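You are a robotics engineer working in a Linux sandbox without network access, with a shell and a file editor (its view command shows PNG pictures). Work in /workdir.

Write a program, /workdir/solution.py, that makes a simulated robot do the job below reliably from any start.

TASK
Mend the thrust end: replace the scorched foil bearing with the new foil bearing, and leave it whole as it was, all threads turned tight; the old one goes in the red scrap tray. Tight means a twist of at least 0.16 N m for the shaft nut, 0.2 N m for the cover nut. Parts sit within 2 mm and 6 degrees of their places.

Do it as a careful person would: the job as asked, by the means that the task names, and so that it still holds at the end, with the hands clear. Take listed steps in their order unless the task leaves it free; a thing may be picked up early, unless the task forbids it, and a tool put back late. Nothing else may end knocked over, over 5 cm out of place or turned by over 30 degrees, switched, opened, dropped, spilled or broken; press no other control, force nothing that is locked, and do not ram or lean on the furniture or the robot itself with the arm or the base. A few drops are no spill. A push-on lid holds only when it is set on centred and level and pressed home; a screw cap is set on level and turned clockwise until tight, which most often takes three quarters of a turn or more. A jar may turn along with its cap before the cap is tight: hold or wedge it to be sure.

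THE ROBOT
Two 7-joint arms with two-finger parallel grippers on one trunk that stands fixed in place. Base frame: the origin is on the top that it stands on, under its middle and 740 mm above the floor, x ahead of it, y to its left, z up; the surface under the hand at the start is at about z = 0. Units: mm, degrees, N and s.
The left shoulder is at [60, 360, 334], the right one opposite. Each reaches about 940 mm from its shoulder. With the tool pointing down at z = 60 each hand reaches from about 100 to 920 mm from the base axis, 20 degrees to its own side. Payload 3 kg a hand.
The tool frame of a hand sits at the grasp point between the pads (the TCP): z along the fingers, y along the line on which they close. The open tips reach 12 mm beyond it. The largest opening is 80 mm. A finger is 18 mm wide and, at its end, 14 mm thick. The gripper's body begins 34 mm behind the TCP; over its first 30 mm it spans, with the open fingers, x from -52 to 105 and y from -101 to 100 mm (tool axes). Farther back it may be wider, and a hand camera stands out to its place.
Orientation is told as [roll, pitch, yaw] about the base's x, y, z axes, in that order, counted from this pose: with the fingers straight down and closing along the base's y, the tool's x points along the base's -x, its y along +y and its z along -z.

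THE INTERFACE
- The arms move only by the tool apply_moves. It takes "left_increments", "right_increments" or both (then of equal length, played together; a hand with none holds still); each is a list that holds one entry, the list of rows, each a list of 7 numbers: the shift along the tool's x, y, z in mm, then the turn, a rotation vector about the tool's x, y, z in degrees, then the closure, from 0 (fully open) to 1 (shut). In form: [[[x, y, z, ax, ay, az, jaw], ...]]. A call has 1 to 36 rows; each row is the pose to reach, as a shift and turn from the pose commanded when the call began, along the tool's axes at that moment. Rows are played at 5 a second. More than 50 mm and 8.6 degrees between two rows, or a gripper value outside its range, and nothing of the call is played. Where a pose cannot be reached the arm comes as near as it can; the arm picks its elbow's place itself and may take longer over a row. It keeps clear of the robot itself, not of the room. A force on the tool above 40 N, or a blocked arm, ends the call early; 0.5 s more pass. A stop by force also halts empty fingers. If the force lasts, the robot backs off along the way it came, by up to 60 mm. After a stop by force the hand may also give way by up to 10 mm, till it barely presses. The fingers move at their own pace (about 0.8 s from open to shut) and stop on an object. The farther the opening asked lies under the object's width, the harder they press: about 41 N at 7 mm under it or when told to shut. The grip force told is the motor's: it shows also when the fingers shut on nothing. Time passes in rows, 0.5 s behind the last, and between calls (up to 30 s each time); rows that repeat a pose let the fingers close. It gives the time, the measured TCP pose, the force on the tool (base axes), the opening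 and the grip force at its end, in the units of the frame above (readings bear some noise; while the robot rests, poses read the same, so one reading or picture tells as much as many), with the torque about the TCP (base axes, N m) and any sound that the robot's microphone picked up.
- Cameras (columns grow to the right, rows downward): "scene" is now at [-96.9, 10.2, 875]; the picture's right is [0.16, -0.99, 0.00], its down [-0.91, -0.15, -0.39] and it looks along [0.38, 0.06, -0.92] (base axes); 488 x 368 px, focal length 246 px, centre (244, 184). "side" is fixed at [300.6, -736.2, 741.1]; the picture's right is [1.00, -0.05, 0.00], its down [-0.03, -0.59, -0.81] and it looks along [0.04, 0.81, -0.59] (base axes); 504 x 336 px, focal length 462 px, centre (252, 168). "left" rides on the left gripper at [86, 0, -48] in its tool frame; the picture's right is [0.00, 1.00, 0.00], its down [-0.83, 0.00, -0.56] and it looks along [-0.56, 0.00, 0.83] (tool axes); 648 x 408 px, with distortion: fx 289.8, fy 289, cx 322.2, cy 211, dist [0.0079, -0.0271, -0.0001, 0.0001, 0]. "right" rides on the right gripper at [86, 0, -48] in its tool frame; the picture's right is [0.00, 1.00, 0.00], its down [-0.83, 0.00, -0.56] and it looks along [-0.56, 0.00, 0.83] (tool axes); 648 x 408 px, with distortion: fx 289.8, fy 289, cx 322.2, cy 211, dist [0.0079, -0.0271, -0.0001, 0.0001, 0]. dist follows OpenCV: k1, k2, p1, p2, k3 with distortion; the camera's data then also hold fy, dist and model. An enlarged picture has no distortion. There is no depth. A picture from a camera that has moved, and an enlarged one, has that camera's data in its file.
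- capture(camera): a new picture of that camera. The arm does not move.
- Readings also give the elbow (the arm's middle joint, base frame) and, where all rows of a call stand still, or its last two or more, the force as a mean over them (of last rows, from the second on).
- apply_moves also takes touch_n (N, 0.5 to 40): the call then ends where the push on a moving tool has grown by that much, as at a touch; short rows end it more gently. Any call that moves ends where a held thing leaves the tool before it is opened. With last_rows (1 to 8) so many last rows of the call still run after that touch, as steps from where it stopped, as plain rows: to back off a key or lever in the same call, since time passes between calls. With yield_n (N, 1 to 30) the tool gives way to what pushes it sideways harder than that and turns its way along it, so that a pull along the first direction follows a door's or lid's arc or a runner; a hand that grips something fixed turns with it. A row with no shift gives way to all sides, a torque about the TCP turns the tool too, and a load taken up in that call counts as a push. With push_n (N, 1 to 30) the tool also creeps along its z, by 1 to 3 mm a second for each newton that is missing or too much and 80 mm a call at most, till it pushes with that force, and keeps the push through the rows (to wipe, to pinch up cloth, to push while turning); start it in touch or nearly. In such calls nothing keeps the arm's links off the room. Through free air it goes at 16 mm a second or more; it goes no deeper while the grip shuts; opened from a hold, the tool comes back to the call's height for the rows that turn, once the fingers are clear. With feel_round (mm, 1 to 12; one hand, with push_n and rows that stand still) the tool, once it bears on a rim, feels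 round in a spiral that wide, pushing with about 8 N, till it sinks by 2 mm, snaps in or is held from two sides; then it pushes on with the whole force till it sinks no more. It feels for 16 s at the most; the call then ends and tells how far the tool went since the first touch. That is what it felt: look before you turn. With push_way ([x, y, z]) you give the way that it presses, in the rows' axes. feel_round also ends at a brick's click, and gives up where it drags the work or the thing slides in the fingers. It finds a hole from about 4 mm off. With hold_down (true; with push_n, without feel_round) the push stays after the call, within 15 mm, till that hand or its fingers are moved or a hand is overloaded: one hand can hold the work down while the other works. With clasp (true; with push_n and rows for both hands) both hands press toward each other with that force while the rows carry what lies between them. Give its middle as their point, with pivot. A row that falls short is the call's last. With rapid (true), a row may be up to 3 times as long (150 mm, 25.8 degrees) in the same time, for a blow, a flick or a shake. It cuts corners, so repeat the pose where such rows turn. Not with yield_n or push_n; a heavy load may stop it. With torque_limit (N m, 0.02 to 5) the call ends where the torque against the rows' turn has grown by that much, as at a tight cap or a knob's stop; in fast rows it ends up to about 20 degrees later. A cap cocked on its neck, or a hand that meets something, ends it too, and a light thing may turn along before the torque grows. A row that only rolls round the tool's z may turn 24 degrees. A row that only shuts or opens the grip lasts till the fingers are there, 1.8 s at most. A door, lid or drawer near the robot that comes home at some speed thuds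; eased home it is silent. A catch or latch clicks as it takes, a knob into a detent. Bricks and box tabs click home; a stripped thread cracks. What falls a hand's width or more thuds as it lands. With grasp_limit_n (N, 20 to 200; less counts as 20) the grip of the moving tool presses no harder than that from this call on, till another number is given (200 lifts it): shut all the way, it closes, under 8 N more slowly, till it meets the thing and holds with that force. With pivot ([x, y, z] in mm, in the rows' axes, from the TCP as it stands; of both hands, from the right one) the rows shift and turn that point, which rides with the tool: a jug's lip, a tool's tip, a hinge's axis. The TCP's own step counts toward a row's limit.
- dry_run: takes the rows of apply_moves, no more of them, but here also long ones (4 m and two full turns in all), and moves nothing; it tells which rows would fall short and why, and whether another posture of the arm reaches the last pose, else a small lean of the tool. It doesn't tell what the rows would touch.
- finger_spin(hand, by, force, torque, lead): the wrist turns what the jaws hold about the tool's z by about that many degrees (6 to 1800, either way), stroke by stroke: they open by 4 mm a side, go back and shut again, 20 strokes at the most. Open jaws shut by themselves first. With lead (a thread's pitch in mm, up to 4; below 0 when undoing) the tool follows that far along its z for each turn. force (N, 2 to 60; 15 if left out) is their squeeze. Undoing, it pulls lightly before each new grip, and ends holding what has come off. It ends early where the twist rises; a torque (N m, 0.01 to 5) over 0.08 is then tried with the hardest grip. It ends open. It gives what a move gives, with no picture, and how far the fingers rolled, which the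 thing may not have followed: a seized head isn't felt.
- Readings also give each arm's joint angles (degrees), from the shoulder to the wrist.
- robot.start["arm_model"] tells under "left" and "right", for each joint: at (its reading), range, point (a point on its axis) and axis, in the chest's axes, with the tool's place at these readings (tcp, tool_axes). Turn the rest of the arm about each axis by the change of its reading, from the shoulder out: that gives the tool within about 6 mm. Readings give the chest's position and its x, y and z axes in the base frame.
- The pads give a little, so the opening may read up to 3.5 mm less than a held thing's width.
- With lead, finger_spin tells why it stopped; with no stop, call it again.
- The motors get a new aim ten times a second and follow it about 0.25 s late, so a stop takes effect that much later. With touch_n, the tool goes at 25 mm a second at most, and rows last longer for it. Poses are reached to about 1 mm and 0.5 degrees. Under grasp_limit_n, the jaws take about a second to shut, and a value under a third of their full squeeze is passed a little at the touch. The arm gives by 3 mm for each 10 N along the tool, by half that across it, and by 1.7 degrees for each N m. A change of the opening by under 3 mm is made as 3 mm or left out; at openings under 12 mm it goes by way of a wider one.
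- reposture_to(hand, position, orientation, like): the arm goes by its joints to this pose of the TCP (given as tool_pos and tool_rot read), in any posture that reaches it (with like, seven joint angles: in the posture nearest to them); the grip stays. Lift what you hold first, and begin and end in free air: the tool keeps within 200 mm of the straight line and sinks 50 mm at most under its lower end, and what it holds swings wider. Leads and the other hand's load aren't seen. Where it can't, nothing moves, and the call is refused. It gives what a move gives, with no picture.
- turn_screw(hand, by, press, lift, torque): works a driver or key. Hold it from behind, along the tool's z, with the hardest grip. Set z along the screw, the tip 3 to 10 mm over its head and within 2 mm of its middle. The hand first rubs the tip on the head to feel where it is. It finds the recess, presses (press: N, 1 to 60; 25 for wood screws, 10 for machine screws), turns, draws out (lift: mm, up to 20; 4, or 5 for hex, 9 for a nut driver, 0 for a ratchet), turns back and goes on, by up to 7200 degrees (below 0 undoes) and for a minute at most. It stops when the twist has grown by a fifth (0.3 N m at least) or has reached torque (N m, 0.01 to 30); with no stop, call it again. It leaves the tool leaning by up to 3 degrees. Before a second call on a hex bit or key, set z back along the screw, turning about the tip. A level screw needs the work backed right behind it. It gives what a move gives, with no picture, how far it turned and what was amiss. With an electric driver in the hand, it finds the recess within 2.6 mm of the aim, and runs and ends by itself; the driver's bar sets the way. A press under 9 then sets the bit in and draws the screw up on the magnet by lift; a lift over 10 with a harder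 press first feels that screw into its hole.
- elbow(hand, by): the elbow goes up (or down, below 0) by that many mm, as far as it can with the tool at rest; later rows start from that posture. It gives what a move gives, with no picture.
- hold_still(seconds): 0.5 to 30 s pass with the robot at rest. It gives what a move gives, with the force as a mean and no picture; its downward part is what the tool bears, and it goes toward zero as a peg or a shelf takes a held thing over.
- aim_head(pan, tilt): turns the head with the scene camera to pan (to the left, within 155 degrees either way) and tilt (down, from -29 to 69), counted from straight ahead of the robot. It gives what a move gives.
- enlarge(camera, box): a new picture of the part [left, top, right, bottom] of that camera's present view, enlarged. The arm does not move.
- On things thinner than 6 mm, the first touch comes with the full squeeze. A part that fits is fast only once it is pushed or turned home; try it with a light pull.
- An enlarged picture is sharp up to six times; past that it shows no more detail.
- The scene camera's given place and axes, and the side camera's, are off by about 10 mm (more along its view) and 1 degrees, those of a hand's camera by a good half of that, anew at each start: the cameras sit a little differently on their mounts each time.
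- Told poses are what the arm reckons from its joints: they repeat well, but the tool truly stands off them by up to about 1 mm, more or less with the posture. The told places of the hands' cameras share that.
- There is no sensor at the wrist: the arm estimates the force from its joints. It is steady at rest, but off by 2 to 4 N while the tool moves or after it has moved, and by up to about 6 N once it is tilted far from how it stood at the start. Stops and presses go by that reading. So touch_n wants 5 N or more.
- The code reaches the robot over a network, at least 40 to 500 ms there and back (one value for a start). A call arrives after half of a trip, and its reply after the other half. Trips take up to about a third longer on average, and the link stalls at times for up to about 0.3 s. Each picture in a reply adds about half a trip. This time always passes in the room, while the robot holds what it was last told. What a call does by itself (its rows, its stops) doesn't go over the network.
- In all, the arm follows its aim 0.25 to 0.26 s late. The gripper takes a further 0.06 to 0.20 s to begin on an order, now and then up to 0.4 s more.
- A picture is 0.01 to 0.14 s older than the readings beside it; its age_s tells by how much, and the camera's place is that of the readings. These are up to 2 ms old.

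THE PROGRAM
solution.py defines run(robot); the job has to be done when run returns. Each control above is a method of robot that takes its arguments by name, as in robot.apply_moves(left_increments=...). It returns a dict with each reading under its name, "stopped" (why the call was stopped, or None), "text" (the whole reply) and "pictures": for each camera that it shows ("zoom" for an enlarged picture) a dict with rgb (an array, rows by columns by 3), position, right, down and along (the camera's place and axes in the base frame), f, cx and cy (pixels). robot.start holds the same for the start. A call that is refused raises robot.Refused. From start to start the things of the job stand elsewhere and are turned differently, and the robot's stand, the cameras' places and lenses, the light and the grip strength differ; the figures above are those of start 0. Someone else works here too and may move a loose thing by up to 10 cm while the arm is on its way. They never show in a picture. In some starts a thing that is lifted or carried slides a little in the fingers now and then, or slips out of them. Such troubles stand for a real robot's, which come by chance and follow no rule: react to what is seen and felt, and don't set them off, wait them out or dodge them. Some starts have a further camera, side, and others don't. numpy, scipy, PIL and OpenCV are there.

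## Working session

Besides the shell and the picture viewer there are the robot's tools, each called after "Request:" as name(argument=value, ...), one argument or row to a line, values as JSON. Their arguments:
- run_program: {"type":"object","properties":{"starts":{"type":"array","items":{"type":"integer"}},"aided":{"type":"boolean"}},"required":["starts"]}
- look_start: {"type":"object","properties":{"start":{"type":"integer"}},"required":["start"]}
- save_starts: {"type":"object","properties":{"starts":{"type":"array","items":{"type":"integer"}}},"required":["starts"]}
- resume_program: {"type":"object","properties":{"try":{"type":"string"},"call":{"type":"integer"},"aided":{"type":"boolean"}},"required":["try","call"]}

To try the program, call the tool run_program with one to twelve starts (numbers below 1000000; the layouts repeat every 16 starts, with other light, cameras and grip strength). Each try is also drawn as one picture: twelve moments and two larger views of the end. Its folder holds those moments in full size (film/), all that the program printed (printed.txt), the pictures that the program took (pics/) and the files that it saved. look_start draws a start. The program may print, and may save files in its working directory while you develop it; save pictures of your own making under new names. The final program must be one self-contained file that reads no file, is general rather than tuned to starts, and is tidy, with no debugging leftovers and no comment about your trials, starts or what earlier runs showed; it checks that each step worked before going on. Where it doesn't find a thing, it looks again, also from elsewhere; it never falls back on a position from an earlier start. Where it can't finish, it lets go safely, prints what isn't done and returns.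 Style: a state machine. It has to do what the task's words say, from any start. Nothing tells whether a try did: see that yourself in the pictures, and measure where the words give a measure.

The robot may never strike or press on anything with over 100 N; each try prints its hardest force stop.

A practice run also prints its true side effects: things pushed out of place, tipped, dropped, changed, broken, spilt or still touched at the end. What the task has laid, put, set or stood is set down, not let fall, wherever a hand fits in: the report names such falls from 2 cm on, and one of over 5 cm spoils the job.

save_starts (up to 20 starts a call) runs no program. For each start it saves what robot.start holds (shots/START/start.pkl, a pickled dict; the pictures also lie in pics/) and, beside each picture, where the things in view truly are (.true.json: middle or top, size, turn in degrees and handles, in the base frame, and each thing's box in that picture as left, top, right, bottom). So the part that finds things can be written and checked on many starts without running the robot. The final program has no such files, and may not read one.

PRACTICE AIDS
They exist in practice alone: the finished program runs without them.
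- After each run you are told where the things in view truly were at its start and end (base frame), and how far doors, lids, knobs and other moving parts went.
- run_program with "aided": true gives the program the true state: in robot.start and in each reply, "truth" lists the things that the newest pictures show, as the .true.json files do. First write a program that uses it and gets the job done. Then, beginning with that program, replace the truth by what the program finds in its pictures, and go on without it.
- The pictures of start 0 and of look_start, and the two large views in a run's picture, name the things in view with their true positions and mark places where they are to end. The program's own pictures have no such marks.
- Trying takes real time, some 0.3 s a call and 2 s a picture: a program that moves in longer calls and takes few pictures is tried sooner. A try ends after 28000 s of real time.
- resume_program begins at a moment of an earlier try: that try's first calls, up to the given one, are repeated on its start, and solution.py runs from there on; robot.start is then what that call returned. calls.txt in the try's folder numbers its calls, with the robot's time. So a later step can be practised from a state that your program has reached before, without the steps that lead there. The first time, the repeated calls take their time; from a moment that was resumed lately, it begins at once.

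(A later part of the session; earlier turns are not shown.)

```bash
cd /workdir; sed -n 1,400p dev/src/60_job.py
```

```text
# ------------------------------------------------------------------ the job

SURVEY_POSES = [pose_at((400, -520, 400), -90), pose_at((420, -300, 420), 0), pose_at((420, -300, 420), 100),
                pose_at((560, -40, 400), 180), pose_at((420, 60, 420), 190), pose_at((380, 200, 400), 120),
                pose_at((380, 200, 420), -45)]
FURTHER_POSES = [pose_at((330, -60, 400), 160), pose_at((580, -150, 400), 60)]
WAIST = 5.0                 # how far beyond the grasp point a part's gripped band lies
OVERTRAVEL = 12.0           # how far below its expected height the hand feels for the ground
LOW_THINGS = 15.0           # up to this height the map can't tell how high a thing is
STUD_SIDESTEP = 40.0        # yaw from the line of the studs at which the hand passes between them
BY_POST = 40.0
EASEL_NUDGES = 12, 25, 40   # by how much the hand may ease the leaflet back to get at a part that lies against it
TWIST_NOISE = 0.1           # N m by which the twist that the arm reckons may be off
MOST_STROKES = 24
MOST_TROUBLES = 7           # for one step on one part
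MOST_STEPS = 250


class State(Enum):
    SURVEY = auto()
    CALIBRATE = auto()
    MAP = auto()
    RECORD = auto()
    PLAN = auto()
    UNSCREW = auto()
    LIFT_OFF = auto()
    STOW = auto()
    SCRAP = auto()
    FETCH = auto()
    SEAT = auto()
    TIGHTEN = auto()
    SEARCH = auto()
    INSPECT = auto()
    RECOVER = auto()
    GIVE_UP = auto()
    RETIRE = auto()
    DONE = auto()


class Job:
    """The state machine. Each state is a method that returns the next state, or raises Trouble.

    The right arm does the work; the left one only fetches or scraps where the right one can't reach.
    """

    def __init__(self, robot):
        self.robot = robot
        self.right, self.left = self.arms = Arm(robot, "right"), Arm(robot, "left")
        nut_grips = [Grip(14.5, 25, 34), Grip(22, 25, 34, cost=80), Grip(3, 15.5, 26, cost=80)]
        bearing_grips = [Grip(30.5, 49, 62)]
        self.nuts = [Part(f"{side} cover nut", COVER_NUT, (x, 0, FLANGE_TOP), STUD_TOP, nut_grips, twist=0.2)
                     for side, x in (("right", STUD_OFFSET), ("left", -STUD_OFFSET))]
        cover_grips = [Grip(73, 25.5, 42), Grip(80, 25.5, 42), Grip(18, 65.5, WIDEST), Grip(32, 65.5, WIDEST)]
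        self.cover = Part("cover", COVER, (0, 0, HOUSING_TOP), 97, cover_grips)
        self.shaft_nut = Part("shaft nut", SHAFT_NUT, (0, 0, 104), SHAFT_TOP, nut_grips, twist=0.16)
        self.runner = Part("runner", RUNNER, (0, 0, 84), SHAFT_TOP, [Grip(20.5, 23.5, 40), Grip(8, 53, 66)])
        self.old = Part("scorched bearing", OLD_BEARING, (0, 0, 54), SHAFT_TOP, bearing_grips)
        self.new = Part("new bearing", NEW_BEARING, (0, 0, 54), SHAFT_TOP, bearing_grips, status=LOST)
        self.strip_order = [*self.nuts, self.cover, self.shaft_nut, self.runner, self.old]
        self.build_order = [self.new, self.runner, self.shaft_nut, self.cover, *self.nuts]
        self.room = Room(self.arms, robot.start["pictures"]["scene"]["position"], [*self.strip_order, self.new])
        self.arm, self.scrapper, self.part = self.right, self.right, None
        self.views, self.outlooks = [], SURVEY_POSES + FURTHER_POSES
        self.cover_places, self.records = [], {}
        self.troubles, self.resume = Counter(), State.SURVEY

    def run(self):
        state = State.SURVEY
        for _ in range(MOST_STEPS):
            if state is State.DONE:
                return
            state = self.step(state)
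        self.step(self.step(State.GIVE_UP))

    def step(self, state):
        try:
            return getattr(self, state.name.lower())()
        except (Trouble, self.robot.Refused) as trouble:
            print(f"{state.name.lower()}{f' ({self.part.name})' if self.part else ''}: {trouble}")
            if state in (State.GIVE_UP, State.RETIRE):
                return State.RETIRE if state is State.GIVE_UP else State.DONE
            if state is not State.RECOVER:
                self.resume = state if state in (State.SURVEY, State.CALIBRATE, State.MAP) else State.PLAN
            self.troubles[state, self.part] += 1
            return State.RECOVER if self.troubles[state, self.part] < MOST_TROUBLES else State.GIVE_UP

    # ---- states: finding things

    def survey(self):
        self.use(self.right)
        self.look_round(len(SURVEY_POSES))
        self.cover_places = [place for place in spot(self.views, COVER, HOUSING_TOP) if self.room.robot_gap(place) > 100]
        if not self.cover_places:
            raise Trouble("the thrust end is not in sight")
        return State.CALIBRATE

    def calibrate(self):
        if not self.cover_places:
            return State.SURVEY
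        arm, place = self.arm, self.cover_places.pop(0)
        self.room.survey(self.views)
        self.travel(pose_at(place + 220 * UP, arm.middle_yaw(place)))
        frame, score = fit([arm.look(place + 60 * UP, 110)], COVER, COVER.postures(place, [0]), [28, 28, 0, 0, 0, 10])
        if score < FAIR_MATCH:
            raise Trouble("what was spotted is not the cover")
        self.cover_places.append(frame.place)
        fixture = frame.turned(180 * (frame.yaw > 0)) @ Frame(-self.cover.seat)
        features = [(part.shape, Frame(part.seat)) for part in (self.cover, *self.nuts)]
        self.room.fixture = self.calibrate_on(fixture, features, 135, 85)
        for part in self.strip_order:
            part.frame = self.seat_of(part)
        self.views = [view.remounted(arm.mount) for view in self.views]
        return State.MAP

    def map(self):
        if self.troubles[State.MAP, None]:
            self.look_round(2)
        self.room.tray = tray_in(self.views)
        if self.room.tray is None:
            raise Trouble("the red scrap tray is not in sight")
        for place in spot(self.views, NEW_BEARING):
            nearest = sorted(self.views, key=lambda view: (not view.shows(place, 20), view.pixel_size(place)))[:2]
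            frame, score = fit(nearest, NEW_BEARING, [Frame(place)], [10, 10, 0, 0, 0, 0])
            if score > FAIR_MATCH:
                self.new.frame, self.new.status = frame, LOOSE
                self.room.survey(self.views)
                self.records[HOME] = Record(self.views[-len(SURVEY_POSES):], self.room.clouds())
                return State.PLAN
        raise Trouble("the new bearing is not in sight")

    def record(self):
        """Take the wide views again with the cover off, to have them at hand if a part should get lost."""
        self.use(self.right)
        self.records[LOOSE] = Record(self.look_again(self.records[HOME]), self.room.clouds())
        return State.PLAN

    def search(self):
        part = self.part
        self.use_afresh(self.right)
        finds = []
        for place in self.clues(part):
            finds.append(self.examine(part, place))
            frame, score = best_of(finds)
            if score > (GOOD_MATCH if np.linalg.norm(frame.place - part.frame.place) < 20 else SURE_MATCH):
                break
        if score < GOOD_MATCH:
            raise Trouble("it is nowhere to be seen")
        seat, frame = self.seat_of(part), frame.turned(180 * (frame.axes[:, 0] @ part.frame.axes[:, 0] < 0))
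        crosswise = not part.shape.is_round and abs(frame.axes[:, 0] @ seat.axes[:, 1]) > 0.1
        if gap(frame.place, seat.place) < 6 and frame.tilt < (15 if part.twist else 4) and not crosswise:
            self.note_on_post(part, frame.place if gap(frame.place, seat.place) > 2 else seat.place, frame.place[2])
        else:
            self.note_loose(part, frame)
        return State.PLAN

    def plan(self):
        stripping = self.old.status in ON_POST
        for self.part in sorted(self.room.parts, key=lambda part: (part.status != HELD, -part.shape.radius)):
            if self.part.status == LOST:
                return State.SEARCH
            if self.part.status == HELD:
                if self.part is self.old:
                    return State.SCRAP
                return State.STOW if stripping or self.part.askew or self.arm is self.left else State.SEAT
        if self.cover.status == LOOSE and LOOSE not in self.records:
            return State.RECORD
        if stripping:
            for self.part in self.strip_order:
                if self.part.status in ON_POST:
                    return State.UNSCREW if self.part.twist else State.LIFT_OFF
                if gap(self.part.frame.place, self.room.fixture.place) < HOUSING_RADIUS + 10:
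                    return State.FETCH
        for self.part in (self.old, *self.build_order):
            if self.part.status == LOOSE:
                return State.FETCH
            if self.part.status == PERCHED:
                return State.TIGHTEN if self.part.twist else State.LIFT_OFF
        return State.INSPECT

    # ---- states: taking apart

    def unscrew(self):
        nut, arm = self.part, self.use_afresh(self.right)
        first, last = self.straddle(nut, 1)
        lead, rise = (last - first) / 360 * THREAD_PITCH, np.inf
        for _ in range(MOST_STROKES):
            foot = nut.frame.place[2]
            arm.roll(0, last, arm.aim[2] + lead)
            if not arm.holds(nut):
                raise Trouble(f"the fingers shut to {arm.width:.0f} mm")
            if (foot + lead > nut.rest - 0.6 or rise < 0.3 * lead) and self.pulls_free(nut):
                self.draw_off(nut, Frame((*nut.frame.place[:2], arm.pose[2] - nut.grip.height)))
                return State.PLAN
            arm.roll(nut.grip.opening, first, foot + lead + nut.grip.height)
            rise = self.see_on_post(nut, foot + lead, 3) - foot
        raise Trouble("it does not come off")

    def lift_off(self):
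        part, arm = self.part, self.use_afresh(self.right)
        place = part.frame.outward(part.grip.height * UP)
        poses = np.array([pose_at(place, yaw) for yaw in self.yaws_on_post(part)])
        pose = self.room.choose(arm, poses, 0, part.grip.opening, FIXTURE_TOP)
        if pose is None:
            raise Trouble("the hand can't get at it")
        arm.set_opening(part.grip.opening)
        self.travel(at_height(pose, max(pose[2] + 25, SHAFT_TOP + 22)))
        self.see_on_post(part, part.frame.place[2], 3)
        self.shut_on(part, at_height(pose, part.frame.place[2] + part.grip.height))
        self.draw_off(part, part.frame)
        return State.PLAN

    def stow(self):
        """Put the held part on a free place, as near to upright as the hand can turn it.

        What can't be stood up yet is laid across the arm's reach, where the hand can lean to either end of it.
        """
        part, arm = self.part, self.arm
        shared = self.arms if arm is self.left or part is self.old else [arm]
        saved_for = self.cover if part in self.nuts and self.cover.status in ON_POST else None
        places = islice(self.room.free_spots(part, shared, saved_for), 20)
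        for tries, place in enumerate(sorted(places, key=lambda place: not self.is_open_to_hand(part, place))):
            poses, axes = self.layings(part, place, PITCHES if part.askew else [0])
            unrest = part.shape.unrest(slant(axes))
            lengthwise = abs(axes @ direction(arm.azimuth(place))) * (slant(axes) > part.shape.tipping)
            costs = 3 * unrest + 0.3 * np.hypot(*poses.T[4:]) + 80 * lengthwise
            costs[unrest > unrest.min() + 12 + 2 * tries] = np.inf
            pose = self.room.choose(arm, poses, costs, part.grip.opening, tries=6)
            if pose is None:
                continue
            self.hover(pose, 27)
            view = arm.look()
            if self.is_cover_astray(view, pose) or not self.room.is_bare(view, place, part):
                continue
            if arm.reaches([at_height(pose, pose[2] - OVERTRAVEL)]):
                self.lower_and_let_go(part, pose, part.grip.opening)
                return State.PLAN
        raise Trouble("there is no free place for it")

    def scrap(self):
        part, room = self.part, self.room
        pose = self.tray_pose(part)
        if pose is not None:
            self.hover(pose, 50)
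            lookout, room.tray = self.arm.aim, self.find_tray()
            if gap(room.tray.place, lookout) > 45 or self.arm.aim is not lookout:
                return State.SCRAP
            pose = self.tray_pose(part)
        if pose is None:
            self.scrapper = self.left if self.arm is self.right else self.right
            return State.STOW
        self.lower_and_let_go(part, pose, part.grip.width + 8)
        return State.PLAN

    # ---- states: building up

    def fetch(self):
        part = self.part
        first, second = self.arms[::-1] if part is self.old and self.scrapper is self.left else self.arms
        for arm, nudge in [(first, 0), (second, 0), *product([first], EASEL_NUDGES)]:
            self.use_afresh(arm)
            pose = self.grasp_pose(part, nudge)
            if pose is not None:
                break
        else:
            raise Trouble("neither hand can get at it")
        if not arm.calibrated:
            self.calibrate_on_part(self.troubles[State.FETCH, part])
            return State.FETCH
        arm.set_opening(part.grip.opening)
        planned, grasp = part.frame, part.frame.inverse() @ Frame(pose[:3], tool_axes(pose))
        for approach, span in ((self.survey_grasp, 14), (self.come_down, 4)):
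            approach(pose)
            if self.room.in_sight(arm, arm.aim, part.frame.outward(part.shape.middle)):
                self.see_loose(part, span)
            if gap(part.frame.place, planned.place) > 8 or slant(part.frame.axes[:, 2] @ planned.axes) > 8:
                return State.FETCH
            pose = pose_of(part.frame @ grasp, pose[3])
        arm.move(at_height(pose, arm.aim[2]))
        self.shut_on(part, pose, loosely=part.frame.tilt > 6 or abs(grasp.place @ grasp.axes)[0] > 3)
        self.take_up(part, part.frame)
        if part.askew and planned.tilt < 6:
            self.room.bare &= gap(CELLS, planned.place) > 20       # no place to set a part down for a plain grip
        arm.slide_to(arm.aim[2] + 15, 5)
        return State.PLAN

    def seat(self):
        part, arm = self.part, self.arm
        yaws = self.yaws_on_post(part)
        pose = self.room.choose(arm, self.seatings(part, yaws), 0, part.grip.opening, FIXTURE_TOP)
        if pose is None:
            raise Trouble("the hand can't bring it to its post")
        self.travel(at_height(pose, pose[2] + max(part.entry, SHAFT_TOP) - part.rest + 16))
        if not self.check_grip(part) and not self.troubles[State.SEAT, part]:
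            raise Trouble("it does not sit straight in the fingers")
        poses = self.seatings(part, yaws)
        pose = poses[abs(poses[:, 3] - arm.aim[3]).argmin()]
        arm.move(at_height(pose, arm.aim[2]), at_height(pose, pose[2] + part.entry - part.rest + 5))
        if (abs(arm.pose - arm.aim) > PLAY).any() or gap(arm.aim, pose) > 0.3:
            arm.move(at_height(pose, arm.aim[2]))
        self.push_home(part)
        arm.load = None
        self.note_on_post(part, self.seat_of(part).place, part.rest)
        arm.set_opening(part.grip.opening)
        if not part.twist:
            arm.slide_to(arm.aim[2] + 25, 8)
        if self.see_on_post(part, part.rest + 2, 6) > part.rest + 2.5:
            raise Trouble(f"it stands {part.frame.place[2] - part.rest:.1f} mm too high")
        return State.PLAN

    def tighten(self):
        nut, arm = self.part, self.use(self.right)
        first, last = self.straddle(nut, -1)
        lead, stalls = (first - last) / 360 * THREAD_PITCH, 0       # the last strokes that took it no lower
        for _ in range(MOST_STROKES):
            foot = nut.frame.place[2]
            press = 2.0 if foot > nut.rest - 1.5 else 0.0
            arm.roll(0, last, arm.aim[2] - lead - press)
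            if not arm.holds(nut):
                raise Trouble(f"the fingers shut to {arm.width:.0f} mm")
            arm.roll(nut.grip.opening, first, max(foot - lead, nut.seat[2]) + nut.grip.height)
            stalls = stalls + 1 if foot - self.see_on_post(nut, foot - lead, 3) < 0.5 * lead else 0
            if stalls > 1 and nut.frame.place[2] < nut.seat[2] + 1.5:
                proved = arm.meets_twist(nut.twist + TWIST_NOISE)
                if proved or stalls > 5:
                    verdict = "holds" if proved else "turns no more, but is not shown to hold"
                    print(f"the {nut.name} {verdict} {nut.twist} N m")
                    nut.status = HOME
                    return State.PLAN
            elif stalls > 3:
                print(f"the {nut.name} does not go down its thread")
                self.troubles[State.TIGHTEN, nut] += 1
                return State.UNSCREW if self.troubles[State.TIGHTEN, nut] < MOST_TROUBLES else State.GIVE_UP
        raise Trouble("it does not get tight")

    def inspect(self):
        arm, place = self.use(self.right), self.room.fixture.place
        self.part = None
        self.travel(pose_at(place + 240 * UP, self.room.fixture.yaw + 90))
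        view = arm.look(place + 130 * UP, 80)
        for part in (self.cover, *self.nuts):
            frame, score = fit([view], part.shape, [self.seat_of(part)], [0, 1.2, 5, 0, 0, 0], arm.tool.axes)
            if score < FAIR_MATCH or abs(frame.place[2] - part.seat[2]) > 3:
                self.part = part
                raise Trouble("it is not seen in its seat")
        return State.RETIRE

    # ---- states: trouble and ending

    def recover(self):
        arm, part = self.arm, self.part
        arm.read(self.robot.hold_still(seconds=0.5))
        self.room.shunned.append(arm.aim)
        if arm.load is not None and arm.holds(arm.load):
            arm.load.askew = True
        elif part is not None:
            if arm.load is not None:
                part.frame, part.fell = Frame(arm.tool.place, (arm.tool @ part.in_hand).axes), True
            part.status, arm.load = LOST, None
            arm.set_opening(min(max(part.grip.opening, arm.width + 6), WIDEST))
        self.rise()
        self.use_afresh(arm)
        return self.resume

    def give_up(self):
        if self.arm.load is not None and self.arm.holds(self.arm.load):
            self.part = self.arm.load
            self.stow()
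        return State.RETIRE

    def retire(self):
        undone = [f"the {part.name} is {part.status}" for part in self.build_order if part.status != HOME]
        if self.old.status != SCRAPPED:
            undone.insert(0, f"the {self.old.name} is {self.old.status}")
        print("Not done: " + "; ".join(undone) + "." if undone else "The bearing is replaced and the thrust end is whole.")
        arm = self.arm
        if arm.load is not None and arm.holds(arm.load):
            arm.feel_down(arm.load.grip.height - 5, 2.5)
        arm.load = None
        arm.set_opening(min(max(arm.opening, arm.width + 8), WIDEST))
        self.rise(60)
        return State.DONE

    # ---- getting about

    def use(self, arm):
        """Make this the working arm, with the other one parked out of its way."""
        other = self.left if arm is self.right else self.right
        if not other.parked:
            self.arm = other
            self.travel(other.rest)
        self.arm, arm.parked, other.parked = arm, False, True
        return arm

    def use_afresh(self, arm):
        """Take an arm into use for a new piece of work, unwinding it high over the bench if it needs that."""
        if self.use(arm).is_wound and self.cleared(arm.neutral)[2] == arm.neutral[2]:
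            if any(map(self.try_travel, (arm.neutral, at_height(arm.aim, arm.neutral[2]), at_height(arm.aim, 330)))):
                arm.unwind()
        return arm
```

```bash
cd /workdir; sed -n 400,770p dev/src/60_job.py
```

```text
    def travel(self, pose):
        self.arm.move(*self.room.route(self.arm, pose))

    def cleared(self, pose):
        """The pose, raised as far as it takes to be well clear of everything."""
        return at_height(pose, max(pose[2], self.room.clear_heights(self.arm, pose[None])[0]))

    def hover(self, pose, more=0.0):
        """Go over a pose at a safe height, and at least `more` above the one at which it is clear."""
        self.travel(at_height(pose, max(self.cleared(pose)[2] + more, self.room.safe_heights(self.arm, pose[None])[0])))

    def come_down(self, pose):
        """Feel the way down from the safe height to the one at which a pose is just clear."""
        self.hover(pose)
        if self.arm.feel_down(self.cleared(pose)[2], 2.5):
            raise Trouble("the hand met something on the way down")

    def try_travel(self, pose):
        """Go to a pose, or higher where it is not clear. False if it is out of reach."""
        pose = self.cleared(pose)
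        reached = self.arm.reaches(self.room.route(self.arm, pose))
        if reached:
            self.travel(pose)
        return reached

    def rise(self, more=1.0):
        """Go straight up until the hand is clear, first easing the wrist if it is at its end."""
        arm = self.arm
        z = self.cleared(arm.aim)[2] + more
        if not arm.reaches([at_height(arm.aim, z)]):
            arm.move(arm.aim + np.clip(arm.middle_yaw(arm.aim) - arm.aim[3], -20, 20) * np.eye(6)[3])
        arm.slide_to(z, 12)

    def seat_of(self, part):
        return self.room.fixture @ Frame(part.seat)

    def yaws_on_post(self, part):
        """The yaws at which a part is brought to its post or taken from it."""
        middle = self.arm.middle_yaw(self.seat_of(part).place)
        if part.twist:
            return middle + np.arange(ROLL_RANGE, 0, -30)
        sidesteps = [0] if part is self.cover else [-STUD_SIDESTEP, STUD_SIDESTEP]
        yaws = self.room.fixture.yaw + lattice(180.0 * np.arange(-2, 4), sidesteps).sum(1)
        return yaws[abs(yaws - middle) < ROLL_RANGE]

    def seatings(self, part, yaws):
        """Tool poses that bring the held part to rest on its post, at each of the yaws."""
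        rest = Frame((*self.seat_of(part).place[:2], part.rest))
        return np.array([pose_of(rest.turned(yaw) @ part.in_hand.inverse(), yaw) for yaw in yaws])

    def layings(self, part, place, pitches):
        """Tool poses that lay the held part on a place, and the way its axis then points."""
        poses = self.arm.stances(place, pitches)
        axes = tool_axes(poses)
        poses[:, :2] -= (axes @ part.in_hand.outward(part.shape.middle))[:, :2]
        poses[:, 2] -= (np.vstack([part.in_hand.outward(part.shape.points), FINGERTIPS]) @ axes[:, 2].T).min(0)
        return poses, axes @ part.in_hand.axes[:, 2]

    def is_open_to_hand(self, part, place):
        """Whether the hand that takes the part next has room to do so from straight above a place."""
        arm, grip = self.scrapper if part is self.old else self.right, part.grips[0]
        return self.room.rate(arm, arm.stances(place + grip.height * UP, [0]), grip.opening, 0, part).min() < 150

    def graspings(self, part, offset):
        """Tool poses at which the fingers close round a loose part, off its middle by an offset along the pads."""
        band = part.frame.outward((part.grip.height - WAIST) * UP)
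        poses = self.arm.stances(band, PITCHES, heading(part.frame.axes[:, 2]), 5)
        axes = tool_axes(poses)
        poses[:, :3] += axes @ [offset, 0, -WAIST]
        poses[:, 2] = np.maximum(poses[:, 2], part.floor + 1.2 - (FINGERTIPS @ axes[:, 2].T).min(0))
        return poses

    def grasp_costs(self, part, poses, plain, nudge):
        """How far each grasp is from square on the part, from one that can stand it upright, and from having room."""
        arm, axis = self.arm, part.frame.axes[:, 2] @ tool_axes(poses)
        tilts = slant(axis @ tool_axes(arm.stances(poses[0, :3], PITCHES)[:len(PITCHES)]).transpose(0, 2, 1))
        lean, skew = np.hypot(*poses.T[4:]), abs(axis[:, 1])
        costs = 2 * part.shape.unrest(tilts).min(0) + 0.5 * lean + 230 * skew + 300 * (skew > 0.36)
        if part.frame.tilt < 6:
            costs += 150 * ((lean > 0) | (not plain))
            if not part.shape.is_round:
                aside = abs((poses[:, 3] - part.frame.yaw + 180) % 360 - 180)
                costs += np.minimum(aside, 210 - aside)
        costs += np.min([self.room.rate(arm, poses, part.grip.opening, part.floor + low, part, nudge) + 12 * low
                         for low in (0, LOW_THINGS)], 0)
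        solid = part.frame.outward(part.shape.solid)
        return np.array([np.inf if np.isinf(cost) or hand_meets(pose, part.grip.opening, solid) else cost
                         for pose, cost in zip(poses, costs)])

    def tray_pose(self, part):
        """The best way to stand the held part in the tray: upright in its middle, else aside or leaning."""
        tray = self.room.tray
        places = tray.outward(lattice([-25, 0, 25], [-22, 0, 22], [TRAY_FLOOR]))
        poses, axes = map(np.concatenate, zip(*(self.layings(part, place, [-20, -10, 0, 10, 20]) for place in places)))
        costs = gap(poses, tray.place) + 2 * slant(axes)
        return self.room.choose(self.arm, poses, costs, part.grip.width + 8, TRAY_FLOOR, 80)

    def grasp_pose(self, part, nudge):
        """Pick the grip and the pose to take a loose part; None if the arm has no way."""
        ways = []
        for offset, part.grip in product((0, -6, 6), part.grips):
            if not ways or min(cost for _, _, cost in ways) > 100:
                poses = self.graspings(part, offset)
                costs = self.grasp_costs(part, poses, not ways, nudge) + 25 * abs(offset) + part.grip.cost
                ways += zip([part.grip] * len(poses), poses, costs)
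        grips, poses, costs = zip(*ways)
        best = self.room.best_in_reach(self.arm, np.array(poses), np.array(costs), 150)
        part.grip = grips[best or 0]
        return None if best is None else poses[best]

    # ---- looking

    def look_round(self, count):
        """Add wide views from the next outlooks."""
        for pose in self.outlooks[:count]:
            if self.try_travel(pose):
                self.views.append(self.arm.look())
        self.outlooks = self.outlooks[count:] + self.outlooks[:count]

    def look_again(self, record):
        """Wide views from the poses of a record."""
        views = []
        for earlier in record.views:
            if self.try_travel(earlier.pose):
                self.arm.set_opening(WIDEST)
                views.append(self.arm.look())
        return views

    def clues(self, part):
        """Places to look for a lost part: where it was last, its post, and where the bench has changed."""
        room, last, post = self.room, part.frame.outward(part.shape.middle), self.seat_of(part).place
        yield last
        if gap(last, post) >= BY_POST:
            yield post
        record = self.records.get(self.cover.status, self.records.get(LOOSE, self.records[HOME]))
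        views = self.look_again(record)
        room.tray, room.easel = tray_in(views) or room.tray, easel_in(views) or room.easel
        for other in room.standing_parts():
            if other.status == LOOSE and room.is_gone(other, views):
                other.status = LOST
        effort = 1 + self.troubles[State.SEARCH, part]
        yield from room.changes(record, views, part.shape, effort) + [room.tray.place] * (part is self.old)

    def examine(self, part, place):
        """Look closely for a lost part near a place, from the fixture's far side; returns its best frame and match."""
        arm, shape, room = self.arm, part.shape, self.room
        finds = [self.look_at_post(part)] if gap(place, self.seat_of(part).place) < BY_POST else []
        if finds and finds[0][1] > SURE_MATCH and not room.is_taken(shape, finds[0][0]):
            return finds[0]
        span, middle = max(16, 0.45 * shape.radius) + 12 * (self.troubles[State.SEARCH, part] % 3), arm.middle_yaw(place)
        places, views = room.footings(place, span), []
        facing = np.clip((heading(room.fixture.place - place) - middle + 180) % 360 - 180, -95, 95) + middle
        above = [pose_at(places[-1] + (shape.height + 110) * UP, facing + aside) for aside in (-50, 50, 0)]
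        afar = [view.pose for view in sorted(self.records[HOME].views, key=lambda view: view.pixel_size(place))]
        for pose in above + afar:
            if len(views) < 2 and room.in_sight(arm, self.cleared(pose), places[0] + shape.middle) and self.try_travel(pose):
                views.append(arm.look(places[0] + shape.middle, shape.radius + span + 8 + np.ptp(places, 0)[2] / 2))
        finds += [fit_lying(views, shape, places, span)] if views else []
        return best_of([(part.frame, 0), *(find for find in finds if not room.is_taken(shape, find[0]))])

    def calibrate_on(self, anchor, features, top, radius):
        """Calibrate the hand's camera on things that stand round `anchor`; returns where that truly is."""
        arm, views = self.arm, []
        middle, target = arm.middle_yaw(anchor.place), anchor.outward(top * UP)
        for yaw, aside, height in ((130, 0, 120), (60, 45, 75), (0, 0, 135), (-60, -45, 75), (-130, 0, 100), (-20, 25, 60)):
            if self.try_travel(pose_at(target + aside * direction(anchor.yaw) + height * UP, middle + yaw)):
                views.append(arm.look(target, radius))
        mount, anchor, miss = calibrate(views, anchor, features, arm.mount)
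        if miss > 0.4:
            raise Trouble("the views from the hand do not agree")
        arm.mount, arm.calibrated = mount, True
        return anchor

    def calibrate_on_part(self, choice):
        """Calibrate the hand's camera on a part in plain view; the first choice stands upright and within easy reach."""
        sights = [part for part in self.room.standing_parts() if part.status not in ON_POST or part is self.cover]
        sights.sort(key=lambda part: 9 * part.frame.tilt + abs(gap(part.frame.place, self.arm.shoulder) - 430))
        part = sights[choice % len(sights)]
        self.calibrate_on(part.frame, [(part.shape, Frame((0, 0, 0)))], part.shape.height, 70)

    def find_tray(self):
        """Look for the tray from here, then from the outlooks."""
        view = self.arm.look()
        for _ in self.outlooks:
            tray = tray_in([view])
            if tray is not None:
                return tray
            self.look_round(1)
            view = self.views[-1]
        raise Trouble("the red scrap tray is not in sight")

    def is_cover_astray(self, view, place):
        """Whether the cover, which is tall enough for the hand to meet, has been moved near a place; it is lost then."""
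        cover = self.cover
        astray = cover.status in (LOOSE, LOST) and self.room.shows_astray(view, cover, place)
        if astray:
            cover.status = LOST
        return astray

    def survey_grasp(self, pose):
        """Go over a grasp and see that the cover has not come into the hand's way."""
        self.hover(pose, 60)
        if self.part is not self.cover and self.cover.status == LOOSE and self.troubles[State.FETCH, self.cover] < 3:
            if self.is_cover_astray(self.arm.look(), pose):
                self.part = self.cover
                raise Trouble("it has been moved into the hand's way")

    def look_at_post(self, part):
        """Look from two sides for a lost part anywhere on its post; returns the best frame and its match."""
        arm, seat, views = self.arm, self.seat_of(part), []
        reach = (part.entry - part.seat[2]) / 2 + 2
        guess = seat @ Frame((reach - 2) * UP)
        for aside in (-70, 70):
            self.travel(pose_at((*seat.place[:2], 205), arm.middle_yaw(seat.place) + aside))
            views.append(arm.look(guess.outward(part.shape.height * UP), part.shape.radius + reach))
        frame, score = fit(views, part.shape, [guess], [8, 8, reach, 0, 0, 0])
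        return best_of([(frame, score), fit(views, part.shape, [frame], [4, 4, 4, 10, 10, 0])])

    def see_on_post(self, part, foot, reach):
        """Measure and return the height of a part's foot on its post, which is within `reach` of `foot`."""
        guess = Frame((*part.frame.place[:2], foot), part.frame.axes)
        view = self.arm.look(guess.outward(part.shape.height * UP), part.shape.radius + reach + 4)
        frame, score = fit([view], part.shape, [guess], [0, 1.2, reach, 0, 0, 0], self.arm.tool.axes)
        if score < FAIR_MATCH:
            raise Trouble("it is not seen on its post")
        self.note_on_post(part, guess.place, frame.place[2])
        return frame.place[2]

    def note_on_post(self, part, place, foot):
        part.frame, part.grip = Frame((*place[:2], foot), self.room.fixture.axes), part.grips[0]
        seated = np.linalg.norm(part.frame.place - self.seat_of(part).place) < 1.7
        part.status = HOME if seated and not part.twist and not part.fell else PERCHED

    def see_loose(self, part, span):
        """Measure where a loose part lies, within `span` of its place."""
        shape = part.shape
        view = self.arm.look(part.frame.outward(shape.middle), shape.radius + span + 12)
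        spin = 0 if shape.is_round and not 6 < part.frame.tilt < 174 else min(span, 10)
        frame, score = fit([view], shape, [part.frame], [span, span, 0, 0, 0, spin])
        if score < FAIR_MATCH:
            raise Trouble("it is not where it was")
        self.note_loose(part, frame)

    def note_loose(self, part, frame):
        scrapped = part is self.old and not part.fell and self.room.in_tray(frame.outward(part.shape.middle), 10)
        part.frame, part.status = frame, SCRAPPED if scrapped else LOOSE

    def check_grip(self, part):
        """See how far the held part has slid or turned in the fingers. False if it is not seen straight in them."""
        arm, shape = self.arm, part.shape
        guess = arm.tool @ part.in_hand
        view = arm.look(guess.outward(shape.height * UP), shape.radius + 10)
        yaws, spin = ([0], 0) if shape.is_round else (range(-80, 100, 20), 10)
        frame, score = fit([view], shape, [guess.turned(yaw) for yaw in yaws], [0, 0.5, 9, 0, 0, spin], arm.tool.axes)
        if score > FAIR_MATCH:
            seen = arm.tool.inverse() @ frame
            part.in_hand = Frame(seen.place * UP, seen.axes)
        return score > FAIR_MATCH

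    # ---- handling

    def shut_on(self, part, pose, loosely=False):
        """Go down round the part from right above it, and grip it; a tumbled part may be taken at any width."""
        arm = self.arm
        if arm.feel_down(pose[2], 2.5) and arm.aim[2] > pose[2] + 3:
            raise Trouble("the fingers met something on the way down")
        arm.set_opening(0)
        if loosely and arm.width > 10 and not arm.holds(part):
            part.grip = part.grip._replace(width=arm.width)
        if not arm.holds(part):
            raise Trouble(f"the fingers shut to {arm.width:.0f} mm")

    def take_up(self, part, frame):
        """Note that the gripped part, last seen at `frame`, goes with the hand from now on."""
        arm = self.arm
        part.in_hand, part.askew = arm.tool.inverse() @ frame, max(frame.tilt, np.hypot(*arm.aim[4:])) > 6
        part.askew |= part.grip is not part.grips[0] or gap(part.in_hand.place, (0, 0)) > 4
        if not part.askew:
            yaw = 0 if part.shape.is_round else (frame.yaw - arm.pose[3] + 90) % 180 - 90
            part.in_hand = Frame(part.in_hand.place * UP, TOOL_DOWN).turned(yaw)
        part.status, part.fell, arm.load = HELD, False, part

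    def draw_off(self, part, frame):
        """Pull a gripped part up its post until it is clear."""
        arm = self.arm
        self.take_up(part, frame)
        top = arm.aim[2] + max(part.entry, SHAFT_TOP) - frame.place[2] + 8
        if part is self.old:
            arm.slide_to(arm.aim[2] + 20)
        arm.slide_to(top, 5)
        if not arm.holds(part):
            raise Trouble("it stayed behind")

    def straddle(self, nut, sense):
        """Put the open fingers round a nut; returns the yaws between which to turn it (1: off, -1: on)."""
        arm, place = self.arm, nut.frame.outward(nut.grip.height * UP)
        middle = arm.middle_yaw(place)
        if gap(arm.aim, place) > 3 or arm.aim[2] > place[2] + 8:
            arm.set_opening(nut.grip.opening)
            self.travel(pose_at(place + 25 * UP, middle - 0.6 * sense * ROLL_RANGE))
            self.see_on_post(nut, nut.frame.place[2], 4)
            place = nut.frame.outward(nut.grip.height * UP)
            arm.move(pose_at(place + 23 * UP, arm.aim[3]))
            if arm.feel_down(place[2], 2.5):
                raise Trouble("the fingers met something on the way down")
        else:
            arm.move(pose_at(place, arm.aim[3]))
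        ends = []
        for way in (-sense, sense):
            yaws = (middle + way * angle for angle in np.arange(ROLL_RANGE, 0, -30))
            ends.append(next((yaw for yaw in yaws if arm.reaches([pose_at(place, yaw)])), middle))
        if ends[0] == ends[1]:
            raise Trouble("the wrist can't turn there")
        arm.roll(nut.grip.opening, ends[0], place[2])
        return ends

    def pulls_free(self, nut):
        """Try the gripped nut with a light pull."""
        arm = self.arm
        z, force = arm.aim[2], arm.force[2]
        arm.slide_to(z + 4.5)
        if force - arm.force[2] < 6.5 and arm.pose[2] > z + 2 and arm.holds(nut):
            return True
        arm.slide_to(z)
        return False

    def push_home(self, part):
        """Lower the held part on its post until it bears on its seat, easing it on where it catches."""
        arm, near = self.arm, 2.0 if part.twist else 1.2

        def proud():
            return (arm.tool @ part.in_hand).place[2] - part.rest

        for attempt, force in enumerate((14, 14, 24, 24, 0)):
            if not arm.feel_down(arm.aim[2] - proud() - 7):
                raise Trouble("it met nothing on its post")
            if proud() > near:
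                self.check_grip(part)
            if proud() < near:
                return
            if force and (attempt % 2 or proud() > part.entry - part.rest - 4):
                arm.play([arm.aim] * 2, push_n=8, feel_round=3)
            elif force:
                arm.press_down(arm.aim[2] - proud() - 9, force, 8 * (part.shape.is_round and not part.twist))
        raise Trouble(f"it catches {proud():.0f} mm above its seat")

    def lower_and_let_go(self, part, pose, opening):
        """Set the held part down at a pose, feeling for the last of the way, and see where it stays."""
        arm = self.arm
        self.come_down(pose)
        if not arm.feel_down(pose[2] - OVERTRAVEL):
            raise Trouble("it met nothing to stand on")
        frame = arm.tool @ part.in_hand
        place = at_height(frame.place, TRAY_FLOOR * self.room.in_tray(frame.place))
        arm.load, part.status, part.frame = None, LOST, frame if part.askew else Frame(place).turned(frame.yaw)
        arm.set_opening(opening)
        arm.slide_to(arm.aim[2] + 50, 15)
        if not part.askew:
            self.see_loose(part, 10)


def run(robot):
    Job(robot).run()
```

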